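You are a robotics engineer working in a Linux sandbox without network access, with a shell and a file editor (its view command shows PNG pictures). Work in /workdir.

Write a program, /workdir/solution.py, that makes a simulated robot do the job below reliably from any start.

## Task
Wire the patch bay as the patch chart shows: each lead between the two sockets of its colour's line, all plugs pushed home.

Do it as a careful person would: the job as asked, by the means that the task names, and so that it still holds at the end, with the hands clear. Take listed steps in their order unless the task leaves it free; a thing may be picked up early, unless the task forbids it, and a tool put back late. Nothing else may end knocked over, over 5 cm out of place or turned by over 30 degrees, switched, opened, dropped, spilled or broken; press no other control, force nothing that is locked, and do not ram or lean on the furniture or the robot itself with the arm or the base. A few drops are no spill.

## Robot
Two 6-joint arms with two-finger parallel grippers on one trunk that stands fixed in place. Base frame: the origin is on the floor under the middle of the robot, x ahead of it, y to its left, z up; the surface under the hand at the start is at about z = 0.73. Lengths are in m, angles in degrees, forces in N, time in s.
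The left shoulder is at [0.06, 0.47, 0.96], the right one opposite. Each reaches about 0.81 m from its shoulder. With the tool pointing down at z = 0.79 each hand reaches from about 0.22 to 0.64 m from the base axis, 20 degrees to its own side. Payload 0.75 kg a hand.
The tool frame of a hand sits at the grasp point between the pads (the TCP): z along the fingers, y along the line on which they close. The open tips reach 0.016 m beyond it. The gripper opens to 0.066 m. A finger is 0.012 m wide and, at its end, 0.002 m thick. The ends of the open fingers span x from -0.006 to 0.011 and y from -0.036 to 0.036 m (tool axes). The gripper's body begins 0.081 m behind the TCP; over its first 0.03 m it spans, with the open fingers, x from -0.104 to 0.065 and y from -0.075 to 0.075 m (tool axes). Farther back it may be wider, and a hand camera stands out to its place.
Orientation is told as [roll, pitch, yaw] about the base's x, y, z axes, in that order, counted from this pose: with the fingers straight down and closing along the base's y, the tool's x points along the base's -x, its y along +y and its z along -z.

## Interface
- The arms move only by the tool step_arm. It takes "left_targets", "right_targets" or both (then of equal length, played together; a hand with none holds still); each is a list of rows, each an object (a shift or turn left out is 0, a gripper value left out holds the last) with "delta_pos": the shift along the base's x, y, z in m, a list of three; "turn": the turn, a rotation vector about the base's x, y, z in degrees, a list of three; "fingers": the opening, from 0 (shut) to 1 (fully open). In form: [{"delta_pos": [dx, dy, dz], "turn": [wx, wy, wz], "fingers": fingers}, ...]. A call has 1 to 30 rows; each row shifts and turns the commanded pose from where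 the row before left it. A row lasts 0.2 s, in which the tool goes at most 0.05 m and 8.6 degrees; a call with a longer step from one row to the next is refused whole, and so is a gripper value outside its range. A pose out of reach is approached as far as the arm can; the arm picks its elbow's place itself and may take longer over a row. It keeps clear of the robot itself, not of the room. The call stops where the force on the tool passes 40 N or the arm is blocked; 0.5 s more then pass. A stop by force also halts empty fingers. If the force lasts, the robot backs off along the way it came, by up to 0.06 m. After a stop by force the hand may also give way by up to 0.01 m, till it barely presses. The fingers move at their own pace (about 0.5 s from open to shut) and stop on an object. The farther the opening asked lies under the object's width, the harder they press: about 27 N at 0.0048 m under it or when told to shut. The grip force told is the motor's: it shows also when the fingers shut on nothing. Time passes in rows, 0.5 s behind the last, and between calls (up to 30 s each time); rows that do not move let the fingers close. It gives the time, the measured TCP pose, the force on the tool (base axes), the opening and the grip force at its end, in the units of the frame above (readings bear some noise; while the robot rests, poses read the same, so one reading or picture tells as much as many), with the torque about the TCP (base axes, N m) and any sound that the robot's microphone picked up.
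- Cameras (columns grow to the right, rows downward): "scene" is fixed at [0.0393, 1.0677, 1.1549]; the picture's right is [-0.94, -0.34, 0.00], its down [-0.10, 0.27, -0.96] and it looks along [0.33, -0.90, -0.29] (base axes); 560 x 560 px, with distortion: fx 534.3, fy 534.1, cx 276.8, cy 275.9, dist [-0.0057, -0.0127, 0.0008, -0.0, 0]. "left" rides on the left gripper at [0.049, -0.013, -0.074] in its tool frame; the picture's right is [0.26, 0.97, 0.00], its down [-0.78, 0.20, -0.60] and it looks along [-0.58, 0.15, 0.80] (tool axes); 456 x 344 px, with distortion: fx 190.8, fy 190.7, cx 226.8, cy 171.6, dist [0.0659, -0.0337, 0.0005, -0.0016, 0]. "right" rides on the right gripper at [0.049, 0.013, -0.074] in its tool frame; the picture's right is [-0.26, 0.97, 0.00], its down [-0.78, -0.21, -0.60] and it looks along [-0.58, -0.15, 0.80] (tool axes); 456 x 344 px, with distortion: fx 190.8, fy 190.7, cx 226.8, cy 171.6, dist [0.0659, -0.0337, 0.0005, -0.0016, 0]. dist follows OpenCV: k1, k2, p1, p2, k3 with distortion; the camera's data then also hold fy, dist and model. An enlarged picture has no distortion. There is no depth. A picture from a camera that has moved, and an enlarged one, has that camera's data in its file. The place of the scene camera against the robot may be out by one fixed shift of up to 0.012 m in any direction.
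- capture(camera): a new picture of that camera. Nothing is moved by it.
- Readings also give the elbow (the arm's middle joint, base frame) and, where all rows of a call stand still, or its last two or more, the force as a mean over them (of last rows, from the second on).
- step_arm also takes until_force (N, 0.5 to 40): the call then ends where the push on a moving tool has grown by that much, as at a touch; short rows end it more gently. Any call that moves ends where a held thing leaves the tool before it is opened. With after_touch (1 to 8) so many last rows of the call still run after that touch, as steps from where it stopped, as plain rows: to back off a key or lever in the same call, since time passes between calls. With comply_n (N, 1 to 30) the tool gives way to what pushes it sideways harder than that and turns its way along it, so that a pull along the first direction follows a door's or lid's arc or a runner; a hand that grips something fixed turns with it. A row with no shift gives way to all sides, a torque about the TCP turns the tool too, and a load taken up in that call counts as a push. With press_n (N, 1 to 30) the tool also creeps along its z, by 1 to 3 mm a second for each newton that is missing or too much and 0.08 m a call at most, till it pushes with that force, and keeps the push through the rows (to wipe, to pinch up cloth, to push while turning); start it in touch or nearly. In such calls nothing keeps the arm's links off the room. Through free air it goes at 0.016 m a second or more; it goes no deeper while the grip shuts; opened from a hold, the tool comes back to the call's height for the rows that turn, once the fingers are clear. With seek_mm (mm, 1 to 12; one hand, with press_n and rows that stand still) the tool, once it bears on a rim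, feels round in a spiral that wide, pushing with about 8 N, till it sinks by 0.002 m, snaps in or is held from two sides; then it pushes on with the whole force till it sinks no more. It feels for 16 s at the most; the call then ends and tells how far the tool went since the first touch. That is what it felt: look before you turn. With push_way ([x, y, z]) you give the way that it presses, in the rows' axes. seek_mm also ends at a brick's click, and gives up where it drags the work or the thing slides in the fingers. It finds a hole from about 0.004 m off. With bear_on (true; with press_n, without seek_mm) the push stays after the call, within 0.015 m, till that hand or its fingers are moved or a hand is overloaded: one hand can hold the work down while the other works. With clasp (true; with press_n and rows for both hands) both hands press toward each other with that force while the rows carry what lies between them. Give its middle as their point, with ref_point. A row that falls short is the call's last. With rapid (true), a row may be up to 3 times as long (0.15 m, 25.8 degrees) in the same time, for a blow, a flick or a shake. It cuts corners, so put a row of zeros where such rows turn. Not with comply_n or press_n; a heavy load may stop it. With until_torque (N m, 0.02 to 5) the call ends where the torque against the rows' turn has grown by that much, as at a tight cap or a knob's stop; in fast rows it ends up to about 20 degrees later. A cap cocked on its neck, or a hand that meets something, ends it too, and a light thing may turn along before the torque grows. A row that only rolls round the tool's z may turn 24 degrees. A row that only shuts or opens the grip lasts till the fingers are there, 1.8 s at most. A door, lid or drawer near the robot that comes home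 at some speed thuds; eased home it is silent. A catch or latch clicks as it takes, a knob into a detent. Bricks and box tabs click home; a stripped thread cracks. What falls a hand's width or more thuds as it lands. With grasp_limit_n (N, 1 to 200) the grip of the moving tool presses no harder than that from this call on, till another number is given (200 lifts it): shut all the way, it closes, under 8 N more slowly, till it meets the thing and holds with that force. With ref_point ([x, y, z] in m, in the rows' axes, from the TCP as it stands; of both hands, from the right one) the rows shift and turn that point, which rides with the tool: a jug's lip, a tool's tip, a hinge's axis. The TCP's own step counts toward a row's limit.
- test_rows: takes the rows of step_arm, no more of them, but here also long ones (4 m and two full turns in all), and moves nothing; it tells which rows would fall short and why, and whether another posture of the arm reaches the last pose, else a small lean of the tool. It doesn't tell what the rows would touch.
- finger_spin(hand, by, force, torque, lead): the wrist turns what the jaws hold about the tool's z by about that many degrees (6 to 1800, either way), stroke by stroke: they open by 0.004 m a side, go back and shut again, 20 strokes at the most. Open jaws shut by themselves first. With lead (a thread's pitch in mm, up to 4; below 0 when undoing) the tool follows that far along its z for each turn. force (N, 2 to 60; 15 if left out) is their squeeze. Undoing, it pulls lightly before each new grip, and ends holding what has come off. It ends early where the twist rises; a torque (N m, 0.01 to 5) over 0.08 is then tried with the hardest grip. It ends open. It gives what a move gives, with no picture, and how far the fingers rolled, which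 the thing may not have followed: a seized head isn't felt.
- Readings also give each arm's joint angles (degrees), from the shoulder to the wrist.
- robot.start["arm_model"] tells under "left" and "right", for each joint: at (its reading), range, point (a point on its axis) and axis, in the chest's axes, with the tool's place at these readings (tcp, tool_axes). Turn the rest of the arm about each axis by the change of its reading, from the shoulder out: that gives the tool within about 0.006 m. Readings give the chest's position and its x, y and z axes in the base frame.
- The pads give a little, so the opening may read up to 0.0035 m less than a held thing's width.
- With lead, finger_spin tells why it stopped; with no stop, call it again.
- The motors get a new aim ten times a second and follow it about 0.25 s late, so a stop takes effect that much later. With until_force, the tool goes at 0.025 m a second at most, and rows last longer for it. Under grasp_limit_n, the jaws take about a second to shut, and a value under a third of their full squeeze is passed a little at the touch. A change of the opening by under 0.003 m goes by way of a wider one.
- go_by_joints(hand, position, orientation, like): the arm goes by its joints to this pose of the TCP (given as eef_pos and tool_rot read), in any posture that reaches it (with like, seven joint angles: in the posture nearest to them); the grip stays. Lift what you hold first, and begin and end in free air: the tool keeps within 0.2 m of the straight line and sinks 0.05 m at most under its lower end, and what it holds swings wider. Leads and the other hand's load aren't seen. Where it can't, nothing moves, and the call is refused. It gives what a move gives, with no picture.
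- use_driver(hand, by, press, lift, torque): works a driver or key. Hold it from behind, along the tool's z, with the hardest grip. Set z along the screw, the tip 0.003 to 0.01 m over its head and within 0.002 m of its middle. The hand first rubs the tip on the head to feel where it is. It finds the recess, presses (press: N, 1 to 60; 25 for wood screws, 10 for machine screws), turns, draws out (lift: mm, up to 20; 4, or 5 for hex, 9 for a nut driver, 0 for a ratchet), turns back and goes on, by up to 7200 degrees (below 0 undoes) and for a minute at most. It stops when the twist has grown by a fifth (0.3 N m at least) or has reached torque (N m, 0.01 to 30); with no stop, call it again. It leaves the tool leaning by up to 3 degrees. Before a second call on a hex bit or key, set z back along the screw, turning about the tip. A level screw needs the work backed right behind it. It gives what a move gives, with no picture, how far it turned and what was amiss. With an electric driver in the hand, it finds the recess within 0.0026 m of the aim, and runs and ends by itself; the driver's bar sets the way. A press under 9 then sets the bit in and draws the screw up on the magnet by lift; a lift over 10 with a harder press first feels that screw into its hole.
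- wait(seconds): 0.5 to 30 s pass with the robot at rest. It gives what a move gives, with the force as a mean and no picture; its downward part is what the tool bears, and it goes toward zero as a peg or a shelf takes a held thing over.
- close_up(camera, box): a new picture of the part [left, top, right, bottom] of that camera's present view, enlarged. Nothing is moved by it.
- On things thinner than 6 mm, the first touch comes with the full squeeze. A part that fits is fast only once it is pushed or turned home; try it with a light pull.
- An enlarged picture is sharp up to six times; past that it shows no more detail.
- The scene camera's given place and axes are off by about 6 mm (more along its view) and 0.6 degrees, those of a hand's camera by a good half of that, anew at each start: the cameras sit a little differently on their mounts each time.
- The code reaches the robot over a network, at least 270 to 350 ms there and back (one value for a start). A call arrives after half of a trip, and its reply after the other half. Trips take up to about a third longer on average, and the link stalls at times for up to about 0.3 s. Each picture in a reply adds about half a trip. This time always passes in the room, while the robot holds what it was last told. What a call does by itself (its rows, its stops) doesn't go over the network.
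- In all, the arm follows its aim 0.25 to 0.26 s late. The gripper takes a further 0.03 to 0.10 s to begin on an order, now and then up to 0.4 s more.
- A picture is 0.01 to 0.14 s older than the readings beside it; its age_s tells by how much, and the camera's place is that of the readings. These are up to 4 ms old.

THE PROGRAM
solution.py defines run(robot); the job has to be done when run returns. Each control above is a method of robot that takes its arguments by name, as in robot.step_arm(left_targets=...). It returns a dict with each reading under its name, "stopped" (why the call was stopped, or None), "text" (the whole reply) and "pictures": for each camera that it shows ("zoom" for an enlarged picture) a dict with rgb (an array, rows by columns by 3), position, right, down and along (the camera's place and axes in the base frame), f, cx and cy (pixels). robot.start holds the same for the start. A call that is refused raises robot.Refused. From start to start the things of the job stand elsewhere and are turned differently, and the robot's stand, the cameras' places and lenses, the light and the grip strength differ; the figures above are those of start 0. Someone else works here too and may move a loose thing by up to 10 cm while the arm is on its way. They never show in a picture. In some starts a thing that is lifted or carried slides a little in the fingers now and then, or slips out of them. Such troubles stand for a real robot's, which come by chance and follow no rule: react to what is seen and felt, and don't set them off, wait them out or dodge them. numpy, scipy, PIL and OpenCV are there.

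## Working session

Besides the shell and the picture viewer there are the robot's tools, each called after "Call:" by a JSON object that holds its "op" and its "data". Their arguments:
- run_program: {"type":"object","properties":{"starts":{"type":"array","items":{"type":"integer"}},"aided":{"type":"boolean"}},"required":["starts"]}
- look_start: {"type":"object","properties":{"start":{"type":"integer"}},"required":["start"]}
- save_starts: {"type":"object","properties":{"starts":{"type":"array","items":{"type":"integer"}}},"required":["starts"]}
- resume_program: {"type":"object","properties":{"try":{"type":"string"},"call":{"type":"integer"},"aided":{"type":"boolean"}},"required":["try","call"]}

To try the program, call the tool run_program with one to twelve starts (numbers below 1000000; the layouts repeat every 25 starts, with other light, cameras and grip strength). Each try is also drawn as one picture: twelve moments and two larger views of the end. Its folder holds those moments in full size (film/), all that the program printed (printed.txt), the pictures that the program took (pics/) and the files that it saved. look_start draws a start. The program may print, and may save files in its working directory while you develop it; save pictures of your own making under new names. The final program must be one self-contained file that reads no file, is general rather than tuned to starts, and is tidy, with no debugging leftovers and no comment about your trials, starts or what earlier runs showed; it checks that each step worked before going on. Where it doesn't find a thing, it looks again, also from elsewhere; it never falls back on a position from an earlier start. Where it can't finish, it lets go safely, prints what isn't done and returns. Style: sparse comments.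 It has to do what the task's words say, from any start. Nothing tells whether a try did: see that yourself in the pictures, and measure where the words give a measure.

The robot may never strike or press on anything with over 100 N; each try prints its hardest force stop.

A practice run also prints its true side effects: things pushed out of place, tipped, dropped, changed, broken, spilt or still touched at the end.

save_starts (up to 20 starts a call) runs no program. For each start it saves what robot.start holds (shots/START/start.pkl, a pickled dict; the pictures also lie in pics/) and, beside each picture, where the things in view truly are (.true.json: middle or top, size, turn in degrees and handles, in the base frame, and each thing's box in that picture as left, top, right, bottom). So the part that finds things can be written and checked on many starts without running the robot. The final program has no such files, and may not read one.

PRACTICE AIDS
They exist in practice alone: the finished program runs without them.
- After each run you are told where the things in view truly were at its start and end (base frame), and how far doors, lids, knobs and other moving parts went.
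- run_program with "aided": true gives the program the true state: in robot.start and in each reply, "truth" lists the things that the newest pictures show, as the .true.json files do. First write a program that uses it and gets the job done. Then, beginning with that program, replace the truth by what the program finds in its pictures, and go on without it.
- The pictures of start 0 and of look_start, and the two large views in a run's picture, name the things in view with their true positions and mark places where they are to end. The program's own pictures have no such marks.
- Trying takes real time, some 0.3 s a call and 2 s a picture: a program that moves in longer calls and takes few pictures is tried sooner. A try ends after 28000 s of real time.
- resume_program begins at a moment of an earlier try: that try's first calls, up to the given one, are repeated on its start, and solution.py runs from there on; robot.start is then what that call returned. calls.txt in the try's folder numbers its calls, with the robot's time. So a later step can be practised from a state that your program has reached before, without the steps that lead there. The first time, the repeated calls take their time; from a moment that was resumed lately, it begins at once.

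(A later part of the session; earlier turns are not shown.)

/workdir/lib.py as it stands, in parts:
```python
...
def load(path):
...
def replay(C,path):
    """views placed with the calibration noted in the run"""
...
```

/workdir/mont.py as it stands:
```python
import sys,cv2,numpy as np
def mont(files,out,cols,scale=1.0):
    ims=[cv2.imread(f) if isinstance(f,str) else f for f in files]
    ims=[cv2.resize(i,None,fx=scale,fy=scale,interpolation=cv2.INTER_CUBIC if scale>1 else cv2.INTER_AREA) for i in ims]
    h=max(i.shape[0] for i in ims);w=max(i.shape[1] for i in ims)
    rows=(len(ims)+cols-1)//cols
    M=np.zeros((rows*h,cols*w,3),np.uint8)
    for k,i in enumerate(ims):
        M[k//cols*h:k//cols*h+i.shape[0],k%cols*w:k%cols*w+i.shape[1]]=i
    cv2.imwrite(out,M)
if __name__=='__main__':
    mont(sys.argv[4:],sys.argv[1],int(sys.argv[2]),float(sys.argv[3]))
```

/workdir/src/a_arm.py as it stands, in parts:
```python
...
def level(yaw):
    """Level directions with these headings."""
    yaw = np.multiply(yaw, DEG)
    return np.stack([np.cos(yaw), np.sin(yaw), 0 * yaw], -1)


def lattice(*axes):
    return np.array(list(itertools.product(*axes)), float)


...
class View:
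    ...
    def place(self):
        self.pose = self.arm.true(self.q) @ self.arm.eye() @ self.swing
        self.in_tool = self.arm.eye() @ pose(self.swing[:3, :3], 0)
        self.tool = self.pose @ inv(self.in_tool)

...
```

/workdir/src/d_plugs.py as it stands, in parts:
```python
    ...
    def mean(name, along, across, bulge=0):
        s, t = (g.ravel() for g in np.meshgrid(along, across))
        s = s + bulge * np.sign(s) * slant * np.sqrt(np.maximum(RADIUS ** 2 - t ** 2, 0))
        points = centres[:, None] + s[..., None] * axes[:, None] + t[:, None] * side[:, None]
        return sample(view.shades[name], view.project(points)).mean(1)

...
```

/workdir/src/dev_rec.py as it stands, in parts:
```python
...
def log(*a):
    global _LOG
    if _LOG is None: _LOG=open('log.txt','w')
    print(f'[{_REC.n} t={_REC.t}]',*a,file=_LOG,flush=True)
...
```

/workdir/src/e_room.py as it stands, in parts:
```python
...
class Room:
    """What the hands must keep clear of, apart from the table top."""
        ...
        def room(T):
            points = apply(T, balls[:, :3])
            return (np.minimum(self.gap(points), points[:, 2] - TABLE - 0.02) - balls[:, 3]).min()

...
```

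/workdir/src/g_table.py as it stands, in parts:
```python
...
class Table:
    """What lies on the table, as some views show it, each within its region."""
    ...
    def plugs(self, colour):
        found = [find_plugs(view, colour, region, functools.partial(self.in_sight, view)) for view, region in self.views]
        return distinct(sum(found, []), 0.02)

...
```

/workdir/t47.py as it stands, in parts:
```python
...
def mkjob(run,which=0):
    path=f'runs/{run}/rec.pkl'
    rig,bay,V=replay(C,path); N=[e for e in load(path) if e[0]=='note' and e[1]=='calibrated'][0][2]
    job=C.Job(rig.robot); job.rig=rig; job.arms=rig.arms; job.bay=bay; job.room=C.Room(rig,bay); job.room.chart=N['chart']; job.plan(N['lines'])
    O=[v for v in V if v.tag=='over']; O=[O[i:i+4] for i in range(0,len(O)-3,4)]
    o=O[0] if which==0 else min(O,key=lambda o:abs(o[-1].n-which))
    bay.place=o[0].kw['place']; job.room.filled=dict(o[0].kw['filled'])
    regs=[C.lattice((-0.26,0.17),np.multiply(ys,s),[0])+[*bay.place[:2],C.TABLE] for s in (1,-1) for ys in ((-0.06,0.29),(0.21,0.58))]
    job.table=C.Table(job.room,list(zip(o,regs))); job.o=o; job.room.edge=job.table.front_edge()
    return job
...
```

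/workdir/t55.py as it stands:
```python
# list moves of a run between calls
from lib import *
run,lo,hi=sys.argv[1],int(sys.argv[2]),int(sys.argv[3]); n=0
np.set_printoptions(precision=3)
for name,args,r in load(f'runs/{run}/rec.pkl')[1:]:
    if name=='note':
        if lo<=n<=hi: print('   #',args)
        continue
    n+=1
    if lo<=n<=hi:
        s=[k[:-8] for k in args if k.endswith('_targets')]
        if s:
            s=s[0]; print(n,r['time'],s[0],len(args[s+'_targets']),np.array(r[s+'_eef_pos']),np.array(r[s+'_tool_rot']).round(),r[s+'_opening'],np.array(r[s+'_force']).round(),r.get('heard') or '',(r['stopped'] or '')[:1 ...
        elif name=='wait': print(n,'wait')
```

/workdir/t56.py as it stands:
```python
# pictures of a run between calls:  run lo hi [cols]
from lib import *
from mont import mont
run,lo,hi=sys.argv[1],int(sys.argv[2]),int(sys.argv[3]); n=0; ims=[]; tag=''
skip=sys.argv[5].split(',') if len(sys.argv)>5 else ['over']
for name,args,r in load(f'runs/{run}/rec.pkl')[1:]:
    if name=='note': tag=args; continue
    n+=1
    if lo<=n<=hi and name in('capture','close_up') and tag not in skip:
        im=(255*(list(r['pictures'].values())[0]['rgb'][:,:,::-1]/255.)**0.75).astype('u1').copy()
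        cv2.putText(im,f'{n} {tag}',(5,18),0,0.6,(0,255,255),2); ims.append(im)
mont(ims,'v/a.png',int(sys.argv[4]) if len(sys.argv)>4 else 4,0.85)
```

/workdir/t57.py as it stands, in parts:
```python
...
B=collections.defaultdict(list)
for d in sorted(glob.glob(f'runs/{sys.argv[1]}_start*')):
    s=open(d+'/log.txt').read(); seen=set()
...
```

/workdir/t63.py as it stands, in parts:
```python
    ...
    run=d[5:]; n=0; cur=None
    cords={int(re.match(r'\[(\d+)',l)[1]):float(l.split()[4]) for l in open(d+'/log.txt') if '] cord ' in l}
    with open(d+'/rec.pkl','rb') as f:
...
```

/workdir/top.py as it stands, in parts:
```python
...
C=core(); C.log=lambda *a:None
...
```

View /workdir/v/a.png

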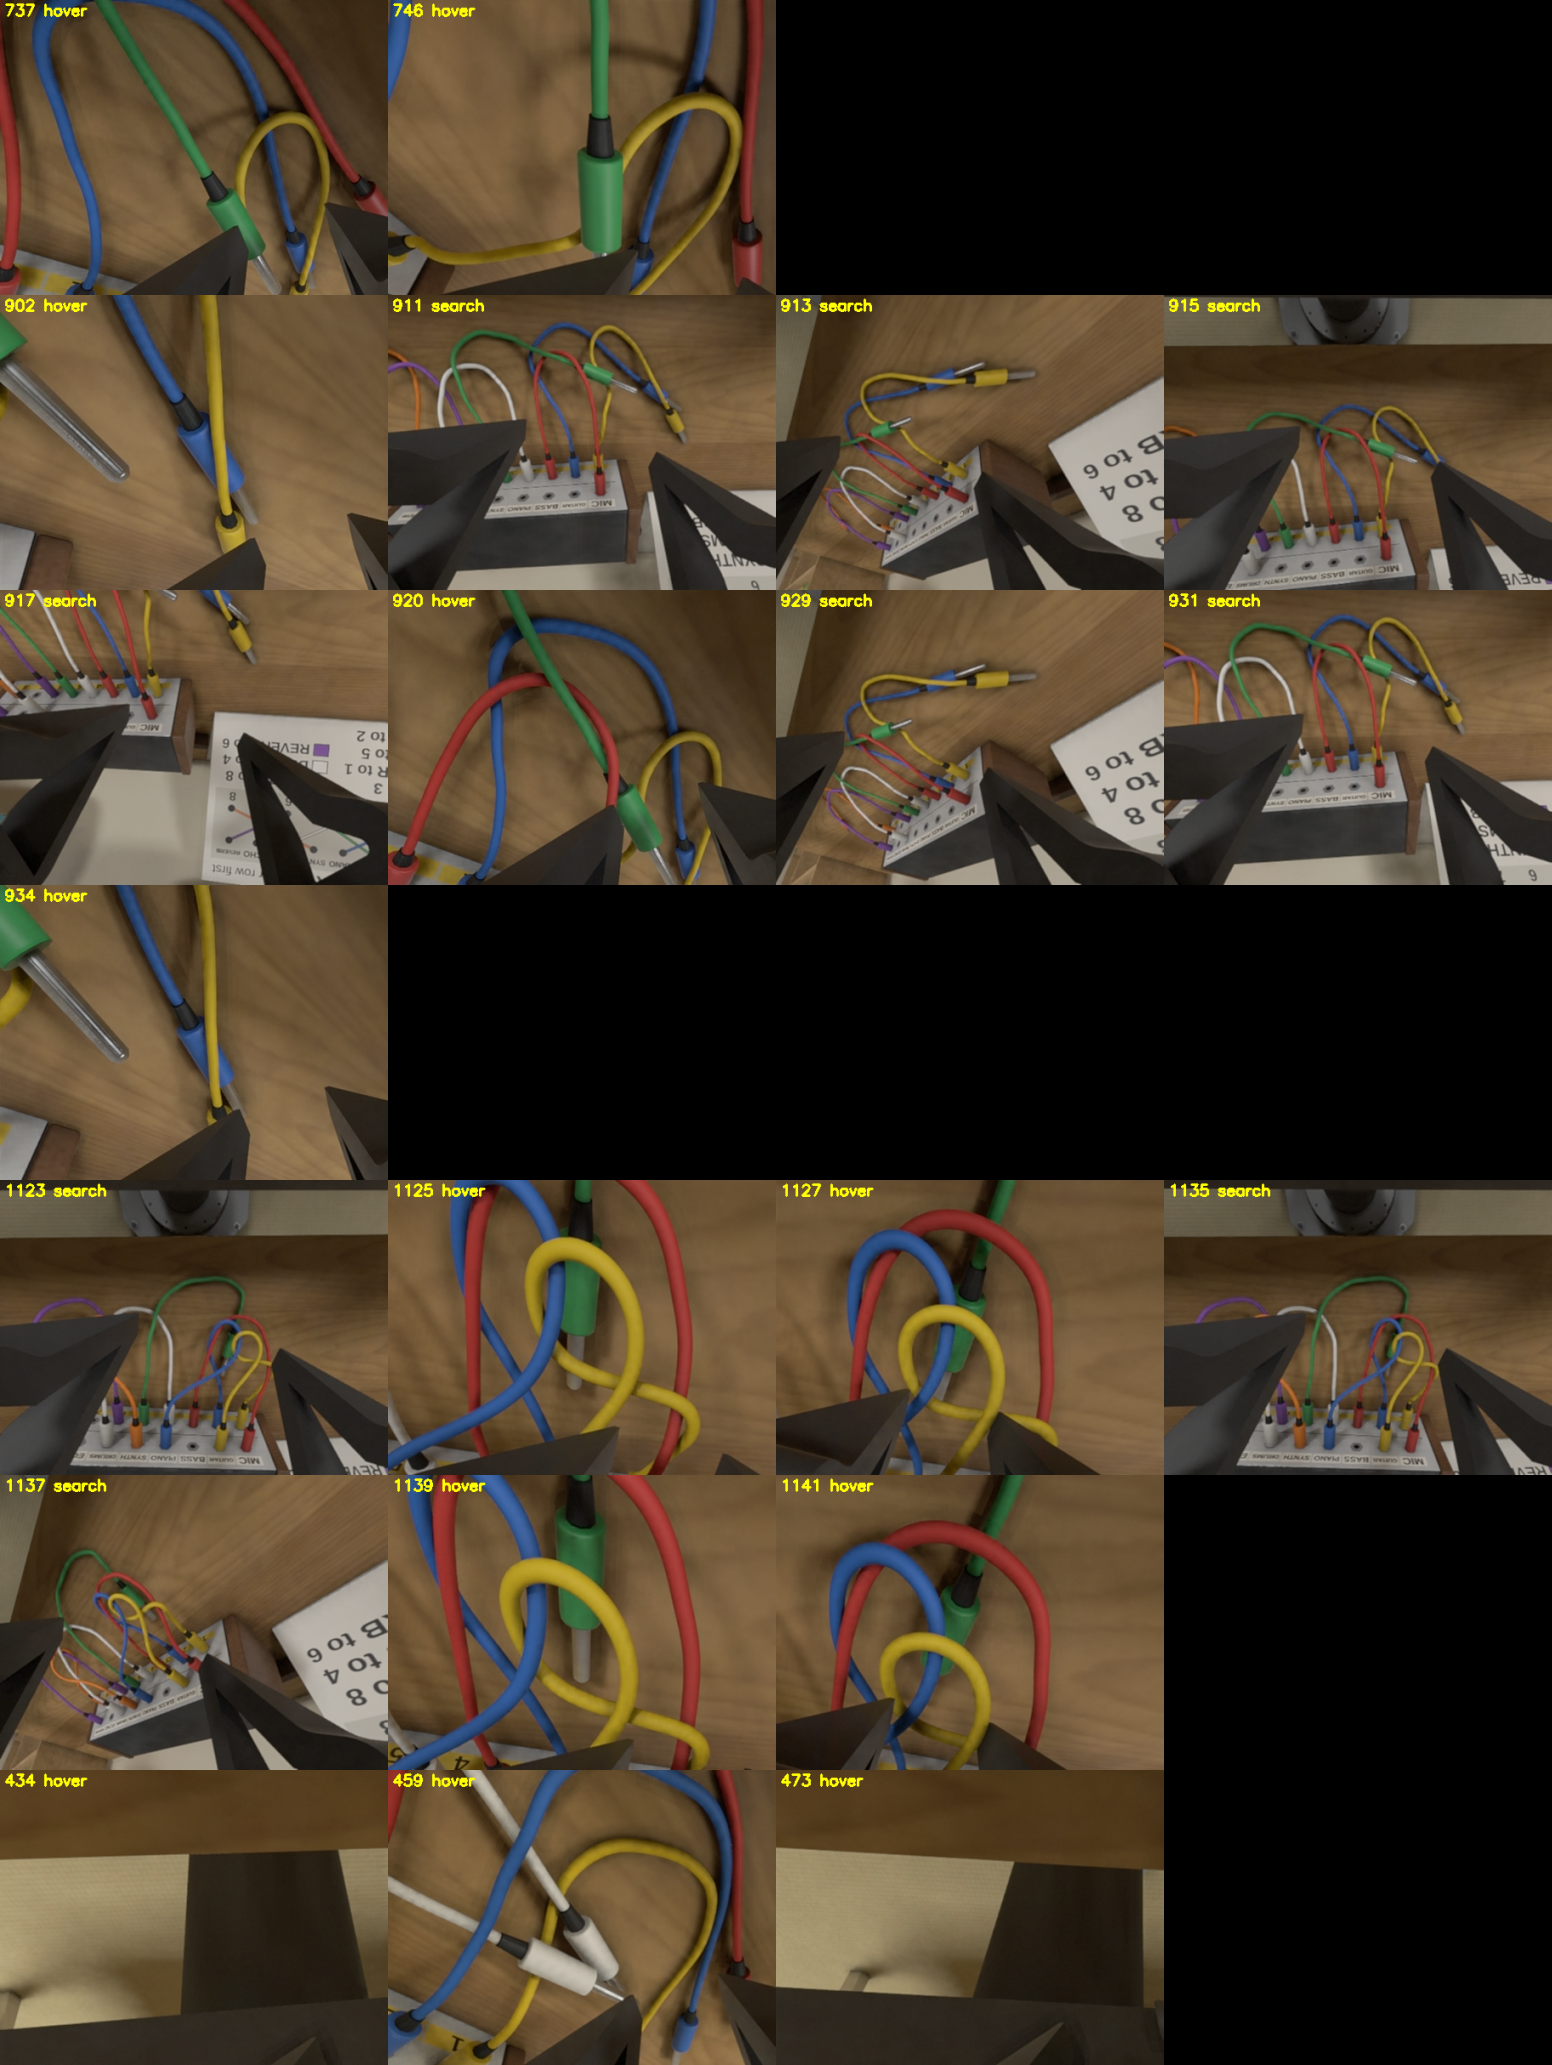

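```bash
cd /workdir; python3 sumlog.py 016 25 33 34 35 41 42 47 49 | sed 's/ pc snap seat\[[^]]*\] [0-9.]* [0-9.]*$/ ok/' | awk '/: ok$/{printf "%s%s/%s ", $3,$4,$6; next}{print}' | cut -c1-330
```

```text
## runs/016_start25
 (covered green by red)
  48    70 red lift aside L 16 0 0 31 0 [-0.158 0.51 ] -90 :
  66   110 green drag aside L 1 180 0 2 0 [-0.018 0.49 ] -91 :
  82   142 yellow drag aside R 1 0 0 26 65 [-0.158 -0.55 ] 99 :
  99   174 blue drag aside R 0 0 0 28 65 [-0.018 -0.49 ] 110 :
 115   204 white drag aside L 4 0 15 58 0 [-0.028 0.33 ] -96 :
 131   236 orange lift middle L 0 0 0 25 0 [-0.208 -0.15 ] 45 :
orange7/5  186   360 white lift aside L 1 0 0 78 0 [-0.108 0.49 ] -90 :
 204   400 yellow lift middle R 33 180 30 64 0 [-0.198 -0.15 ] 60 :
yellow0/8  262   546 blue lift middle R 29 0 30 31 0 [-0.198 0.05 ] -30 : !blue cable cannot be pinched there
 270   579 blue lift middle R 35 0 30 30 0 [-0.198 0.05 ] -30 :
blue1/7  327   703 purple 5 R 25 22 0 : pc snap seat[-14.5 0.5] 0.93 0.89 (covered red by white)
 362   763 white lift aside L 12 0 0 68 0 [-0.108 0.49 ] -90 : (covered red by white)
 381   800 white lift aside L 8 0 0 56 0 [-0.108 0.49 ] -90 : (covered red by white)
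 399   835 white lift aside L 15 0 0 47 0 [-0.108 0.49 ] -90 : (covered red by white)
red2/-3 white3/9 green4/1 green10/-3 white13/10 red8/-6 purple15/16 blue11/-2 yellow9/12 orange12/19 setbacks {'orange': 0, 'yellow': 0, 'blue': 0, 'purple': 0, 'red': 0, 'white': 0, 'green': 0}
## runs/016_start33
  50    72 green lift aside L 5 180 15 25 0 [-0.016 0.51 ] -90 :
  68   111 yellow drag aside R 5 180 0 7 65 [-0.176 -0.49 ] 86 :
  84   143 red lift aside L 0 180 0 28 0 [-0.106 0.49 ] -90 :
 102   183 blue drag aside R 0 180 0 19 65 [-0.016 -0.49 ] 102 :
 118   215 white lift aside R 5 0 15 56 0 [-0.066 -0.33 ] -90 :
 139   265 orange lift middle L 5 0 -15 25 0 [-0.126 -0.03 ] 75 :
orange7/8  196   388 yellow lift middle R 12 180 -15 25 0 [-0.125 0.13 ] -75 :
 217   458 yellow 0 L 11 22 0 : pc snap seat[-14. 0.5] 0.95 0.78 (covered blue by white)
 252   523 white lift aside R 0 0 0 48 0 [-0.087 -0.33 ] -90 : (covered blue by white)
 270   562 white lift aside R 9 180 0 32 0 [-0.157 -0.55 ] 90 :
 289   608 blue lift middle R 38 180 30 25 0 [-0.197 0.05 ] -30 :
blue1/5 purple5/4 red2/-1  409   842 white 3 R 13 22 10 : SETDOWN
white3/6 green4/10 green10/-3 white13/10 red8/-6 purple15/0  627  1192 blue 11 L 0 22 0 : p p ok
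 672  1267 yellow 9 L 14 22 -10 : pc ok
orange12/6 setbacks {'orange': 0, 'yellow': 0, 'blue': 0, 'purple': 0, 'red': 0, 'white': 0, 'green': 0}
## runs/016_start34
  48    70 red drag aside L 0 0 0 3 0 [-0.076 0.51 ] -88 :
  64   101 yellow drag aside R 6 0 0 20 65 [-0.146 -0.55 ] 95 :
  81   132 blue lift aside R 5 0 15 83 65 [ 0.004 -0.33 ] -90 :
 100   189 white lift aside R 13 0 -15 62 0 [-0.126 -0.49 ] 90 :
 121   240 orange lift middle L 5 0 0 25 0 [-0.186 0.01 ] 45 :
 141   290 orange 7 R 4 22 0 : pc snap seat[-14.5 0. ] 0.93 0.83 (covered yellow by white)
 179   365 white lift aside R 1 180 0 41 0 [-0.126 -0.49 ] 90 : (covered yellow by white)
 197   405 white lift aside R 3 0 0 34 0 [-0.126 -0.49 ] 90 : (covered yellow by white)
 215   445 white lift aside R 9 180 0 35 0 [-0.126 -0.49 ] 90 : (covered yellow by white)
 233   485 yellow lift middle R 14 0 -15 25 0 [-0.176 0.13 ] -60 :
yellow0/6  288   617 yellow fan L 5 22 0 : SETDOWN
 307   646 blue lift middle R 31 0 30 52 0 [-0.067 0.13 ] -105 :
blue1/7  361   756 green lift aside L 9 0 0 101 0 [-0.147 0.49 ] -90 :
 379   795 purple 5 R 15 22 0 : pc snap seat[-14.5 0. ] 0.93 0.88 (covered red by green)
 411   850 green drag aside L 0 0 0 72 0 [-0.156 0.55 ] -85 :
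red2/2 white3/0 green4/10  525  1050 green 10 L 0 22 0 : p ok
 564  1114 white 13 R 16 22 0 : p ok
red8/16 purple15/19 blue11/4 yellow9/16 orange12/15 setbacks {'orange': 0, 'yellow': 0, 'blue': 0, 'purple': 0, 'red': 0, 'white': 0, 'green': 0}
## runs/016_start35
  50    71 blue drag aside R 0 180 0 5 65 [-0.081 -0.49 ] 90 :
  67   102 green drag aside L 8 0 0 38 0 [-0.051 0.55 ] -76 :
  83   134 red lift aside L 0 0 0 32 0 [-0.151 0.55 ] -90 :
 102   177 yellow drag aside R 5 0 0 7 65 [-0.171 -0.51 ] 91 :
 118   208 white lift aside R 25 180 30 80 0 [-0.041 -0.55 ] 90 : !fingers did not close well on white cable
 133   242 white lift aside R 21 180 15 84 0 [-0.001 -0.49 ] 90 :
 154   299 orange lift middle L 0 0 0 25 0 [-0.191 -0.05 ] 60 :
orange7/3  211   420 yellow lift middle R 8 180 0 85 0 [-0.181 0.07 ] -60 :
yellow0/3  271   572 yellow fan L 9 22 0 : SETDOWN
 289   599 blue lift middle R 0 180 0 84 0 [-0.181 0.07 ] -60 :
 311   656 blue 1 L 4 22 0 : pc snap seat[-14. 0.5] 0.98 0.85 (covered purple by white)
 346   719 white lift aside R 9 180 0 25 0 [-0.091 -0.51 ] 90 :
purple5/22 red2/4  431   868 white 3 R 1 22 0 : SETDOWN
white3/2 green4/2 green10/0 white13/8 red8/13 purple15/9  649  1219 blue 11 L -7 22 0 : p ok
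yellow9/19  722  1334 orange 12 R 19 22 0 : p ok
setbacks {None: 1, 'orange': 0, 'yellow': 0, 'blue': 0, 'purple': 0, 'red': 0, 'white': 0, 'green': 0}
## runs/016_start41
  50    72 yellow lift aside R 6 180 -15 32 65 [-0.158 -0.55 ] 90 :
  68   112 green lift aside L 8 180 0 26 0 [-0.098 0.53 ] -90 :
  86   152 blue lift aside R 0 0 0 37 65 [-0.048 -0.49 ] 90 :
 104   190 red lift aside L 0 180 0 51 0 [-0.028 0.49 ] -90 :
 122   231 white drag aside L 0 0 0 56 65 [-0.098 0.33 ] -83 :
 138   263 orange lift middle L 27 0 15 35 0 [-0.158 -0.05 ] 60 :
orange7/6  193   391 white lift aside L 0 0 0 59 65 [-0.148 0.49 ] -90 :
 211   430 yellow lift middle R 9 0 0 25 0 [-0.198 0.11 ] -60 :
yellow0/0  268   555 white lift middle L 14 0 15 63 0 [-0.179 -0.07 ] 45 :
 290   612 white drag aside R 0 0 0 29 0 [-0.169 -0.51 ] 89 :
 306   642 blue lift middle R 1 180 0 25 0 [-0.199 0.07 ] -60 :
blue1/3  361   757 purple 5 R 8 22 0 : p ok
red2/1 white3/33 green4/7 green10/-4 white13/10 red8/-6  596  1155 purple 15 R 9 22 0 : SETDOWN
purple15/2  649  1237 blue 11 L 17 22 0 : SETDOWN
 668  1265 blue 11 L 1 22 0 : p ok
yellow9/13 orange12/6 setbacks {'orange': 0, 'yellow': 0, 'blue': 0, 'purple': 0, 'red': 0, 'white': 0, 'green': 0}
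## runs/016_start42
  52    74 red drag aside L 0 0 0 11 0 [-0.071 0.55 ] -89 :
  68   105 blue drag aside R 1 0 0 5 65 [-0.091 -0.49 ] 89 :
  84   133 yellow drag aside R 0 0 0 4 65 [-0.181 -0.49 ] 90 :
 101   165 green drag aside L 0 0 0 64 0 [-0.021 0.35 ] -105 :
 117   196 white drag aside L 8 0 0 90 0 [-0.101 0.51 ] -90 : (covered green by white)
 133   231 white lift aside L 3 0 0 76 0 [-0.101 0.51 ] -90 :
 151   272 orange lift middle L 0 0 0 25 0 [-0.211 -0.09 ] 45 :
orange7/0  207   396 green lift aside L 0 0 0 88 0 [-0.171 0.49 ] -90 :
 225   437 yellow lift middle R 21 180 15 60 0 [-0.181 0.07 ] -45 :
yellow0/-2  283   579 yellow fan L 7 22 0 : SETDOWN
 302   607 blue lift middle R 33 0 30 31 0 [-0.031 -0.05 ] 150 :
blue1/5  360   726 purple 5 R 1 22 0 : pc snap seat[-14.5 0. ] 0.96 0.85 (covered red by white)
 394   783 white lift aside L 16 0 0 54 0 [-0.031 0.51 ] -90 : (covered red by white)
 412   821 white lift aside L 1 0 0 29 0 [-0.031 0.51 ] -90 : (covered red by white)
 430   857 white lift aside L 9 0 0 29 0 [-0.031 0.51 ] -90 : (covered red by white)
red2/-1  480   950 white 3 L 12 22 0 : p p ok
green4/3 green10/12  595  1148 white 13 R 3 22 0 : p ok
red8/10 purple15/10 blue11/-3 yellow9/17 orange12/11 setbacks {'orange': 0, 'yellow': 0, 'blue': 0, 'purple': 0, 'red': 0, 'white': 0, 'green': 0}
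## runs/016_start47
 (covered yellow by blue) (covered blue by purple) (covered purple by blue) (covered blue by purple)
  48    67 purple lift aside R 9 180 0 27 0 [ 0.006 -0.49 ] 90 : !fingers did not close well on purple cable (covered yellow by blue) (covered blue by purple) (covered purple by blue) (covered blue by purple)
  61    97 purple lift aside R 43 0 15 30 0 [ 0.006 -0.49 ] 90 : (covered yellow by blue)
  80   142 blue lift aside R 23 0 0 76 65 [-0.084 -0.31 ] -90 :
 100   192 red drag aside L 1 180 0 2 0 [-0.074 0.51 ] -89 :
 117   222 green lift aside L 12 0 -15 94 65 [-0.084 0.43 ] -90 : (covered yellow by blue)
 135   270 blue lift aside R 16 0 0 32 65 [-0.134 -0.53 ] 90 :
 154   317 yellow lift aside R 12 0 0 84 65 [-0.084 -0.49 ] 90 :
 172   361 white lift aside R 13 0 -15 128 0 [-0.124 -0.49 ] 90 :
 193   420 orange lift middle L 0 0 0 25 0 [-0.154 0.05 ] 60 : STOP(stopped in row 1 (left hand): the)
orange7/16  250   546 orange fan R 4 22 0 : SETDOWN
 269   573 green lift aside L 1 0 0 93 65 [-0.143 0.49 ] -90 : (covered yellow by white)
 288   611 white lift aside R 21 180 30 85 0 [ 0.047 -0.37 ] 90 : !white cable cannot be pinched there (covered yellow by blue) (covered blue by white)
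 296   635 white lift aside R 0 180 0 113 0 [-0.123 -0.49 ] 90 : (covered yellow by blue) (covered blue by white)
 315   678 white lift aside R 1 0 0 108 0 [-0.123 -0.49 ] 90 : (covered yellow by blue) (covered blue by white)
 333   719 yellow lift middle R 1 180 0 25 0 [-0.173 0.15 ] -60 :
yellow0/7  387   832 yellow fan L 12 22 0 : SETDOWN
 406   860 green lift middle L 1 0 0 78 0 [-0.165 0.09 ] 75 :
 426   906 green lift aside L 4 0 0 95 65 [-0.145 0.49 ] -90 : (covered blue by white)
 445   948 white lift aside R 0 180 0 29 0 [-0.085 -0.49 ] 90 : (covered blue by white)
 463   987 white lift aside R 4 0 0 29 0 [-0.085 -0.49 ] 90 : (covered blue by white)
 481  1022 white lift aside R 2 0 0 28 0 [-0.085 -0.49 ] 90 : (covered blue by white)
 499  1058 blue lift middle R 13 0 -15 63 0 [-0.095 0.15 ] -90 : !blue cable cannot be pinched there (covered blue by white)
 507  1075 blue lift middle R 16 0 0 65 0 [-0.175 0.13 ] -60 :
blue1/15 purple5/2 red2/15 white3/-2  664  1356 green 4 L 69 0 0 : SETDOWN !green cannot be moved
green4/7 green10/0 white13/5 red8/14 purple15/1  848  1648 blue 11 L 13 22 0 : p ok
yellow9/21 orange12/11 setbacks {None: 1, 'orange': 0, 'yellow': 0, 'blue': 0, 'purple': 0, 'red': 0, 'white': 0, 'green': 0}
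## runs/016_start49
  52    75 yellow drag aside R 1 0 0 10 65 [-0.158 -0.53 ] 86 :
  69   105 red drag aside L 0 0 0 0 0 [-0.078 0.49 ] -90 :
  85   138 blue drag aside R 0 180 0 23 65 [-0.028 -0.49 ] 98 :
 101   170 white drag aside L 8 180 0 71 0 [-0.138 0.55 ] -98 : (covered orange by white)
 117   208 white lift aside L 1 0 0 70 0 [-0.078 0.33 ] -90 :
 136   251 orange lift middle L 0 0 0 25 0 [-0.168 -0.05 ] 60 :
orange7/12  193   374 white lift aside L 0 180 0 88 0 [-0.148 0.37 ] 90 :
 212   421 yellow lift middle R 14 180 15 30 0 [-0.178 0.09 ] -45 :
yellow0/-1  270   550 blue lift middle R 34 180 30 35 0 [-0.198 0.07 ] -30 :
 291   607 blue lift middle R 9 180 30 33 0 [-0.198 0.07 ] -30 :
blue1/-4  344   713 purple 5 R 9 22 -10 : p ok
red2/-4 white3/2  450   896 green 4 L 0 22 0 : p ok
 490   967 green 10 L -4 22 0 : p ok
white13/11 red8/8 purple15/-3 blue11/-2 yellow9/15 orange12/8 setbacks {'orange': 0, 'yellow': 0, 'blue': 0, 'purple': 0, 'red': 0, 'white': 0, 'green': 0}
```

```bash
cd /workdir; python3 top.py v/a.png 3 016_start25:0,131,362 016_start33:0,139,252 016_start34:0,121,179 016_start35:0,154,346 016_start42:0,151,394 016_start47:0,193,445 016_start49:0,136,212; python3 -c "
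import cv2; im=cv2.imread('v/a.png'); cv2.imwrite('v/a.png',cv2.resize(im,None,fx=0.64,fy=0.64,interpolation=cv2.INTER_AREA))"
```

```text
(no output)
```

View /workdir/v/a.png

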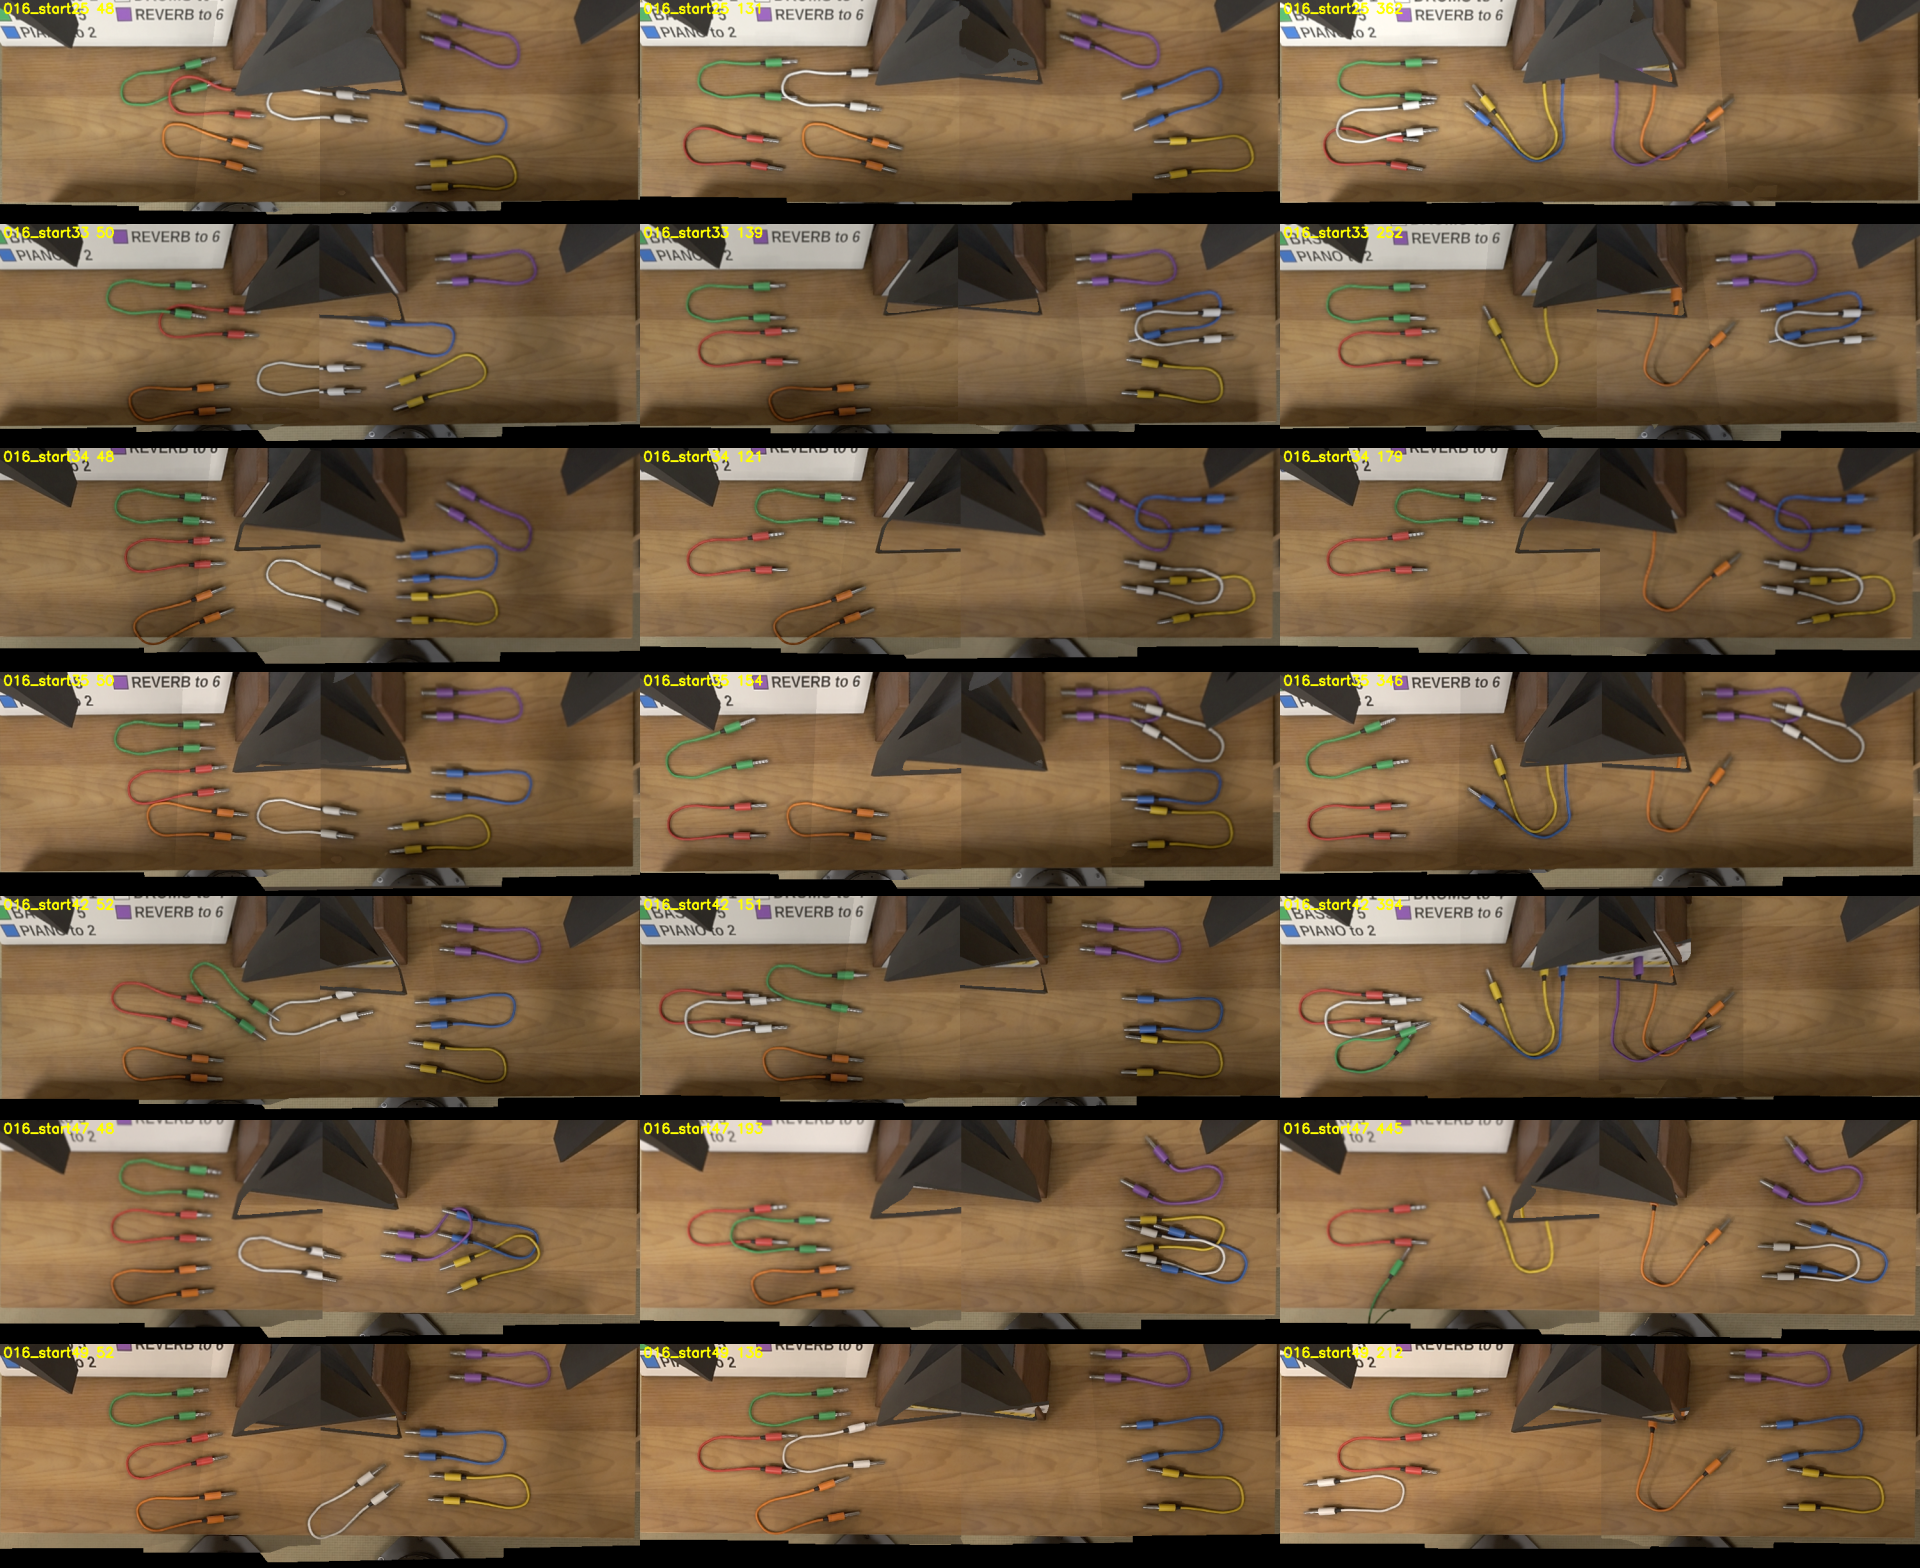

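```bash
cd /workdir; cat > t65.py <<'EOF'
# landing scatter of shifts: bend error, plug positions across the planned axis
from t47 import *
import glob
for d in sorted(glob.glob(f'runs/{sys.argv[1]}_start*')):
    path=d+'/rec.pkl'; run=d[5:]
    rig,bay,V=replay(C,path); O=[v for v in V if v.tag=='over']; O=[O[i:i+4] for i in range(0,len(O)-3,4)]
    L={int(l.split()[0][1:]):l for l in open(d+'/log.txt') if '=====' in l}
    n=0; room=C.Room(rig,bay)
    for e in load(path)[1:]:
        if e[0]!='note': n+=1; continue
        if e[1]!='shift': continue
        m=e[2]; o=next((o for o in O if o[0].n>n),None)
        if o is None or o[0].n-n<10: continue
        bay.place=o[0].kw['place']; room.filled=dict(o[0].kw['filled'])
        regs=[C.lattice((-0.26,0.17),np.multiply(ys,s),[0])+[*bay.place[:2],C.TABLE] for s in (1,-1) for ys in ((-0.06,0.29),(0.21,0.58))]
        T=C.Table(room,list(zip(o,regs))); P=T.plugs(m['colour'])[:2]
        a,b=C.level(m['yaw']),C.level(m['yaw']+90)
        s=sorted([(round(1000*(p.centre-m['bend'])@b),round(1000*(p.centre-m['bend'])@a)) for p in P])
        w=L[n].split('=====')[1].split()
        print(run[4:],n,w[0],w[1],w[2],w[3][0],'flip',w[5],'pitch',w[6],'yaw',round(m['yaw']),'across',[x[0] for x in s],'along',[x[1] for x in s],flush=True)
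EOF
python3 t65.py 016 > s65.txt; grep -c . s65.txt; python3 - <<'EOF'
import re,numpy as np
for kind in('drag','lift aside','lift middle'):
    A=[]
    for l in open('s65.txt'):
        if kind in l:
            ac=eval(l[l.index('across')+7:l.index(' along')]); al=eval(l[l.index('along')+6:])
            if len(ac)==2 and abs(sum(ac))<80 and abs(sum(al)/2-145)<25: A.append(((ac[0]+ac[1])/2,ac[1]-ac[0],sum(al)/2))
            else: print('   ',l.strip())
    A=np.array(A); print(kind,len(A),A.mean(0).round(1),A.std(0).round(1))
EOF
python3 t55.py 016_start47 424 441; awk -F'[][ ]' '$2>=426 && $2<=445' runs/016_start47/log.txt | cut -c1-200
```

```text
127
    start44 120 white drag aside l flip 180 pitch -15 yaw -116 across [-11, 56] along [136, 93]
    start44 362 white drag aside r flip 0 pitch 0 yaw 92 across [-99, -83] along [653, 666]
    start44 377 white drag aside r flip 0 pitch 0 yaw 94 across [-127, -112] along [656, 670]
    start44 392 white drag aside r flip 0 pitch 0 yaw 86 across [-127, -111] along [676, 691]
    start46 130 white drag aside l flip 0 pitch 15 yaw -87 across [-86, -24] along [113, 152]
    start46 552 white drag middle r flip 0 pitch 0 yaw 90 across [75, 81] along [552, 527]
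drag 26 [-1.00e-01  6.28e+01  1.40e+02] [7.4 7.2 1.8]
    start35 118 white lift aside r flip 180 pitch 30 yaw 90 across [90, 134] along [520, 517]
    start47 48 purple lift aside r flip 180 pitch 0 yaw 90 across [89, 137] along [325, 322]
    start47 426 green lift aside l flip 0 pitch 0 yaw -90 across [-2] along [109]
lift aside 55 [  2.1  57.3 137.5] [14.7 12.5  4.6]
    start25 270 blue lift middle r flip 0 pitch 30 yaw -30 across [-60, -33] along [112, 143]
    start33 289 blue lift middle r flip 180 pitch 30 yaw -30 across [-54, -42] along [115, 135]
    start41 138 orange lift middle l flip 0 pitch 15 yaw 60 across [33, 101] along [154, 93]
    start42 302 blue lift middle r flip 0 pitch 30 yaw 150 across [49, 71] along [122, 107]
    start44 549 white lift middle l flip 0 pitch 0 yaw 60 across [-3, 37] along [102, 138]
    start46 221 yellow lift middle r flip 180 pitch 0 yaw -45 across [-34] along [139]
    start46 282 white lift middle l flip 180 pitch -15 yaw 75 across [11] along [618]
    start46 596 white lift middle r flip 0 pitch 15 yaw 90 across [-1, 29] along [457, 394]
    start47 193 orange lift middle l flip 0 pitch 0 yaw 60 across [13] along [141]
    start49 270 blue lift middle r flip 180 pitch 30 yaw -30 across [-35, 587] along [141, 0]
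lift middle 27 [  1.5  50.8 138.9] [15.4 12.2  4.2]
   # over
   # over
   # shift
427 915.0 l 11 [0.327 0.021 0.782] [ 3. -0. 12.] 0.0173 [-6. 11.  3.]  
   # cord
429 917.4 l 5 [0.334 0.005 0.744] [ 2.  1. -2.] 0.0173 [-4.  8.  4.]  
430 918.6 l 1 [0.334 0.006 0.743] [ 2.  1. -2.] 0.002 [-5.  8.  6.]  
431 919.8 l 2 [0.333 0.011 0.755] [ 2.  1. -2.] 0.002 [  8. -12.  -6.]  
432 920.9 l 1 [0.332 0.012 0.755] [ 3.  1. -2.] 0.0039 [ 2. -3. -4.]  
433 928.0 l 30 [0.356 0.204 1.028] [  -4.    1. -110.] 0.0038 [ 8. -8.  2.]  
434 930.6 l 9 [0.337 0.229 1.023] [  -5.   -2. -172.] 0.0038 [ 9. -6.  2.]  
435 wait
436 937.2 l 17 [0.327 0.392 0.78 ] [  -1.   -2. -172.] 0.0038 [ 0. -1.  4.]  
437 938.7 l 3 [0.328 0.402 0.752] [  -1.   -2. -173.] 0.0036 [ 2. -2.  3.]  
438 940.1 l 1 [0.328 0.401 0.752] [  -0.   -2. -173.] 0.0218 [-1. -1.  0.]  
439 941.3 l 2 [0.332 0.4   0.782] [  -0.   -1. -173.] 0.0218 [-2. -0. -6.]  
440 946.6 l 22 [0.329 0.212 1.093] [  3.   3. -16.] 0.0218 [-5.  6. -4.]  
441 948.4 l 1 [0.329 0.212 1.094] [  3.   3. -15.] 0.0662 [-1.  2. -1.]  
   # over
[426 t=905.5] berth yellow [array([-6.244,  2.504])]
[426 t=905.5] ===== green lift aside left 4 0 0 95 65 [-0.145  0.49 ] -90
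[428 t=915.0] cord -8.0 -15.0 0.89
[429 t=917.4] pinch down [-0.363 -2.235 -2.211] [-4.5  7.7  3.5]
[430 t=918.6] pinched 1.9934367136584807 0.002
[431 t=919.8] pinch up 0.002
[437 t=938.7] let go 0.0036 3.9
[445 t=948.4] berth yellow [array([-4.494,  7.754])]
[445 t=948.4] plugs blue [(array([-0.15 , -0.391]), 83, 0.91), (array([-0.075, -0.409]), 72, 0.9)]
[445 t=948.4] covered blue by white
[445 t=948.4] ===== white lift aside right 0 180 0 29 0 [-0.085 -0.49 ] 90
```

```bash
cd /workdir; grep -B5 "did not close well on the .* cable" runs/016_start4[47]/log.txt runs/016_start35/log.txt | cut -c1-170; grep -B3 "cannot be pinched" runs/016_start*/log.txt | cut -c1-150; python3 t56.py 016_start44 362 407 3; cp v/a.png v/b.png;  python3 t56.py 016_start47 48 55 3;  cp v/a.png v/c.png; python3 t56.py 016_start35 118 125 3; python3 -c "
import cv2,numpy as np
ims=[cv2.imread(f'v/{k}.png') for k in 'bca']; ims=[ims[0]]+[i[:,:388] for i in ims[1:]]
cv2.imwrite('v/a.png',np.hstack([i[:292] for i in ims]))"
```

```text
runs/016_start44/log.txt-[362 t=790.7] ===== white drag aside right 0 0 0 26 0 [-0.085 -0.49 ] 92
runs/016_start44/log.txt-[365 t=803.2] cord 8.0 25.0 0.87
runs/016_start44/log.txt-[366 t=805.8] pinch down [-2.406 -0.476 -1.708] [-4.5 -7.4  6.8]
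runs/016_start44/log.txt-[367 t=807.0] pinched 1.9601017235515439 0.0
runs/016_start44/log.txt-[368 t=808.3] pinch up 0.0
runs/016_start44/log.txt:[368 t=808.3] TROUBLE <run_path>.Trouble: the fingers did not close well on the white cable
--
runs/016_start44/log.txt-[377 t=816.7] ===== white drag aside right 0 0 0 89 0 [-0.085 -0.49 ] 94
runs/016_start44/log.txt-[380 t=829.0] cord 3.5 10.0 0.94
runs/016_start44/log.txt-[381 t=831.2] pinch down [-0.553  2.79  -5.277] [ -6.9 -14.    9.1]
runs/016_start44/log.txt-[382 t=832.6] pinched 5.327925432266234 0.0001
runs/016_start44/log.txt-[383 t=833.8] pinch up 0.0001
runs/016_start44/log.txt:[383 t=833.8] TROUBLE <run_path>.Trouble: the fingers did not close well on the white cable
--
runs/016_start44/log.txt-[392 t=842.2] ===== white drag aside right 9 0 0 41 25 [-0.165 -0.49 ] 86
runs/016_start44/log.txt-[395 t=854.5] cord -0.5 -5.0 0.9
runs/016_start44/log.txt-[396 t=856.7] pinch down [-2.39   5.858 -9.493] [-2.6 -4.5  8.5]
runs/016_start44/log.txt-[397 t=857.9] pinched 7.96325401900555 0.0001
runs/016_start44/log.txt-[398 t=859.1] pinch up 0.0001
runs/016_start44/log.txt:[398 t=859.1] TROUBLE <run_path>.Trouble: the fingers did not close well on the white cable
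--
runs/016_start47/log.txt-[48 t=66.7] ===== purple lift aside right 9 180 0 27 0 [ 0.006 -0.49 ] 90
runs/016_start47/log.txt-[50 t=82.5] cord -3.5 15.0 0.93
runs/016_start47/log.txt-[51 t=85.1] pinch down [-2.58  -2.12  -0.946] [-10.7  -3.8   9.4]
runs/016_start47/log.txt-[52 t=86.3] pinched 0.855782702498531 0.0012
runs/016_start47/log.txt-[53 t=87.5] pinch up 0.0008
runs/016_start47/log.txt:[53 t=87.5] TROUBLE <run_path>.Trouble: the fingers did not close well on the purple cable
--
runs/016_start35/log.txt-[118 t=208.5] ===== white lift aside right 25 180 30 80 0 [-0.041 -0.55 ] 90
runs/016_start35/log.txt-[121 t=228.7] cord 0.5 15.0 0.96
runs/016_start35/log.txt-[122 t=231.1] pinch down [-10.198   0.35   -2.587] [1.1 1.  3.7]
runs/016_start35/log.txt-[123 t=232.3] pinched 6.145377385329831 0.0
runs/016_start35/log.txt-[124 t=233.6] pinch up 0.0
runs/016_start35/log.txt:[124 t=233.6] TROUBLE <run_path>.Trouble: the fingers did not close well on the white cable
runs/016_start25/log.txt-[262 t=546.2] proper 1 ('right', 65, False)
runs/016_start25/log.txt-[262 t=546.2] ===== blue lift middle right 29 0 30 31 0 [-0.198  0.05 ] -30
runs/016_start25/log.txt-[264 t=572.0] cord 0.5 -10.0 0.97
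runs/016_start25/log.txt:[264 t=572.0] TROUBLE <run_path>.Trouble: the blue cable cannot be pinched there
--
runs/016_start47/log.txt-[288 t=611.0] covered yellow by white
runs/016_start47/log.txt-[288 t=611.0] ===== white lift aside right 21 180 30 85 0 [ 0.047 -0.37 ] 90
runs/016_start47/log.txt-[290 t=629.5] cord 5.5 0.0 0.94
runs/016_start47/log.txt:[290 t=629.5] TROUBLE <run_path>.Trouble: the white cable cannot be pinched there
--
runs/016_start47/log.txt-[499 t=1058.0] proper 1 ('right', 62, False)
runs/016_start47/log.txt-[499 t=1058.0] ===== blue lift middle right 13 0 -15 63 0 [-0.095  0.15 ] -90
runs/016_start47/log.txt-[501 t=1069.9] cord 2.5 10.0 0.95
runs/016_start47/log.txt:[501 t=1069.9] TROUBLE <run_path>.Trouble: the blue cable cannot be pinched there
```

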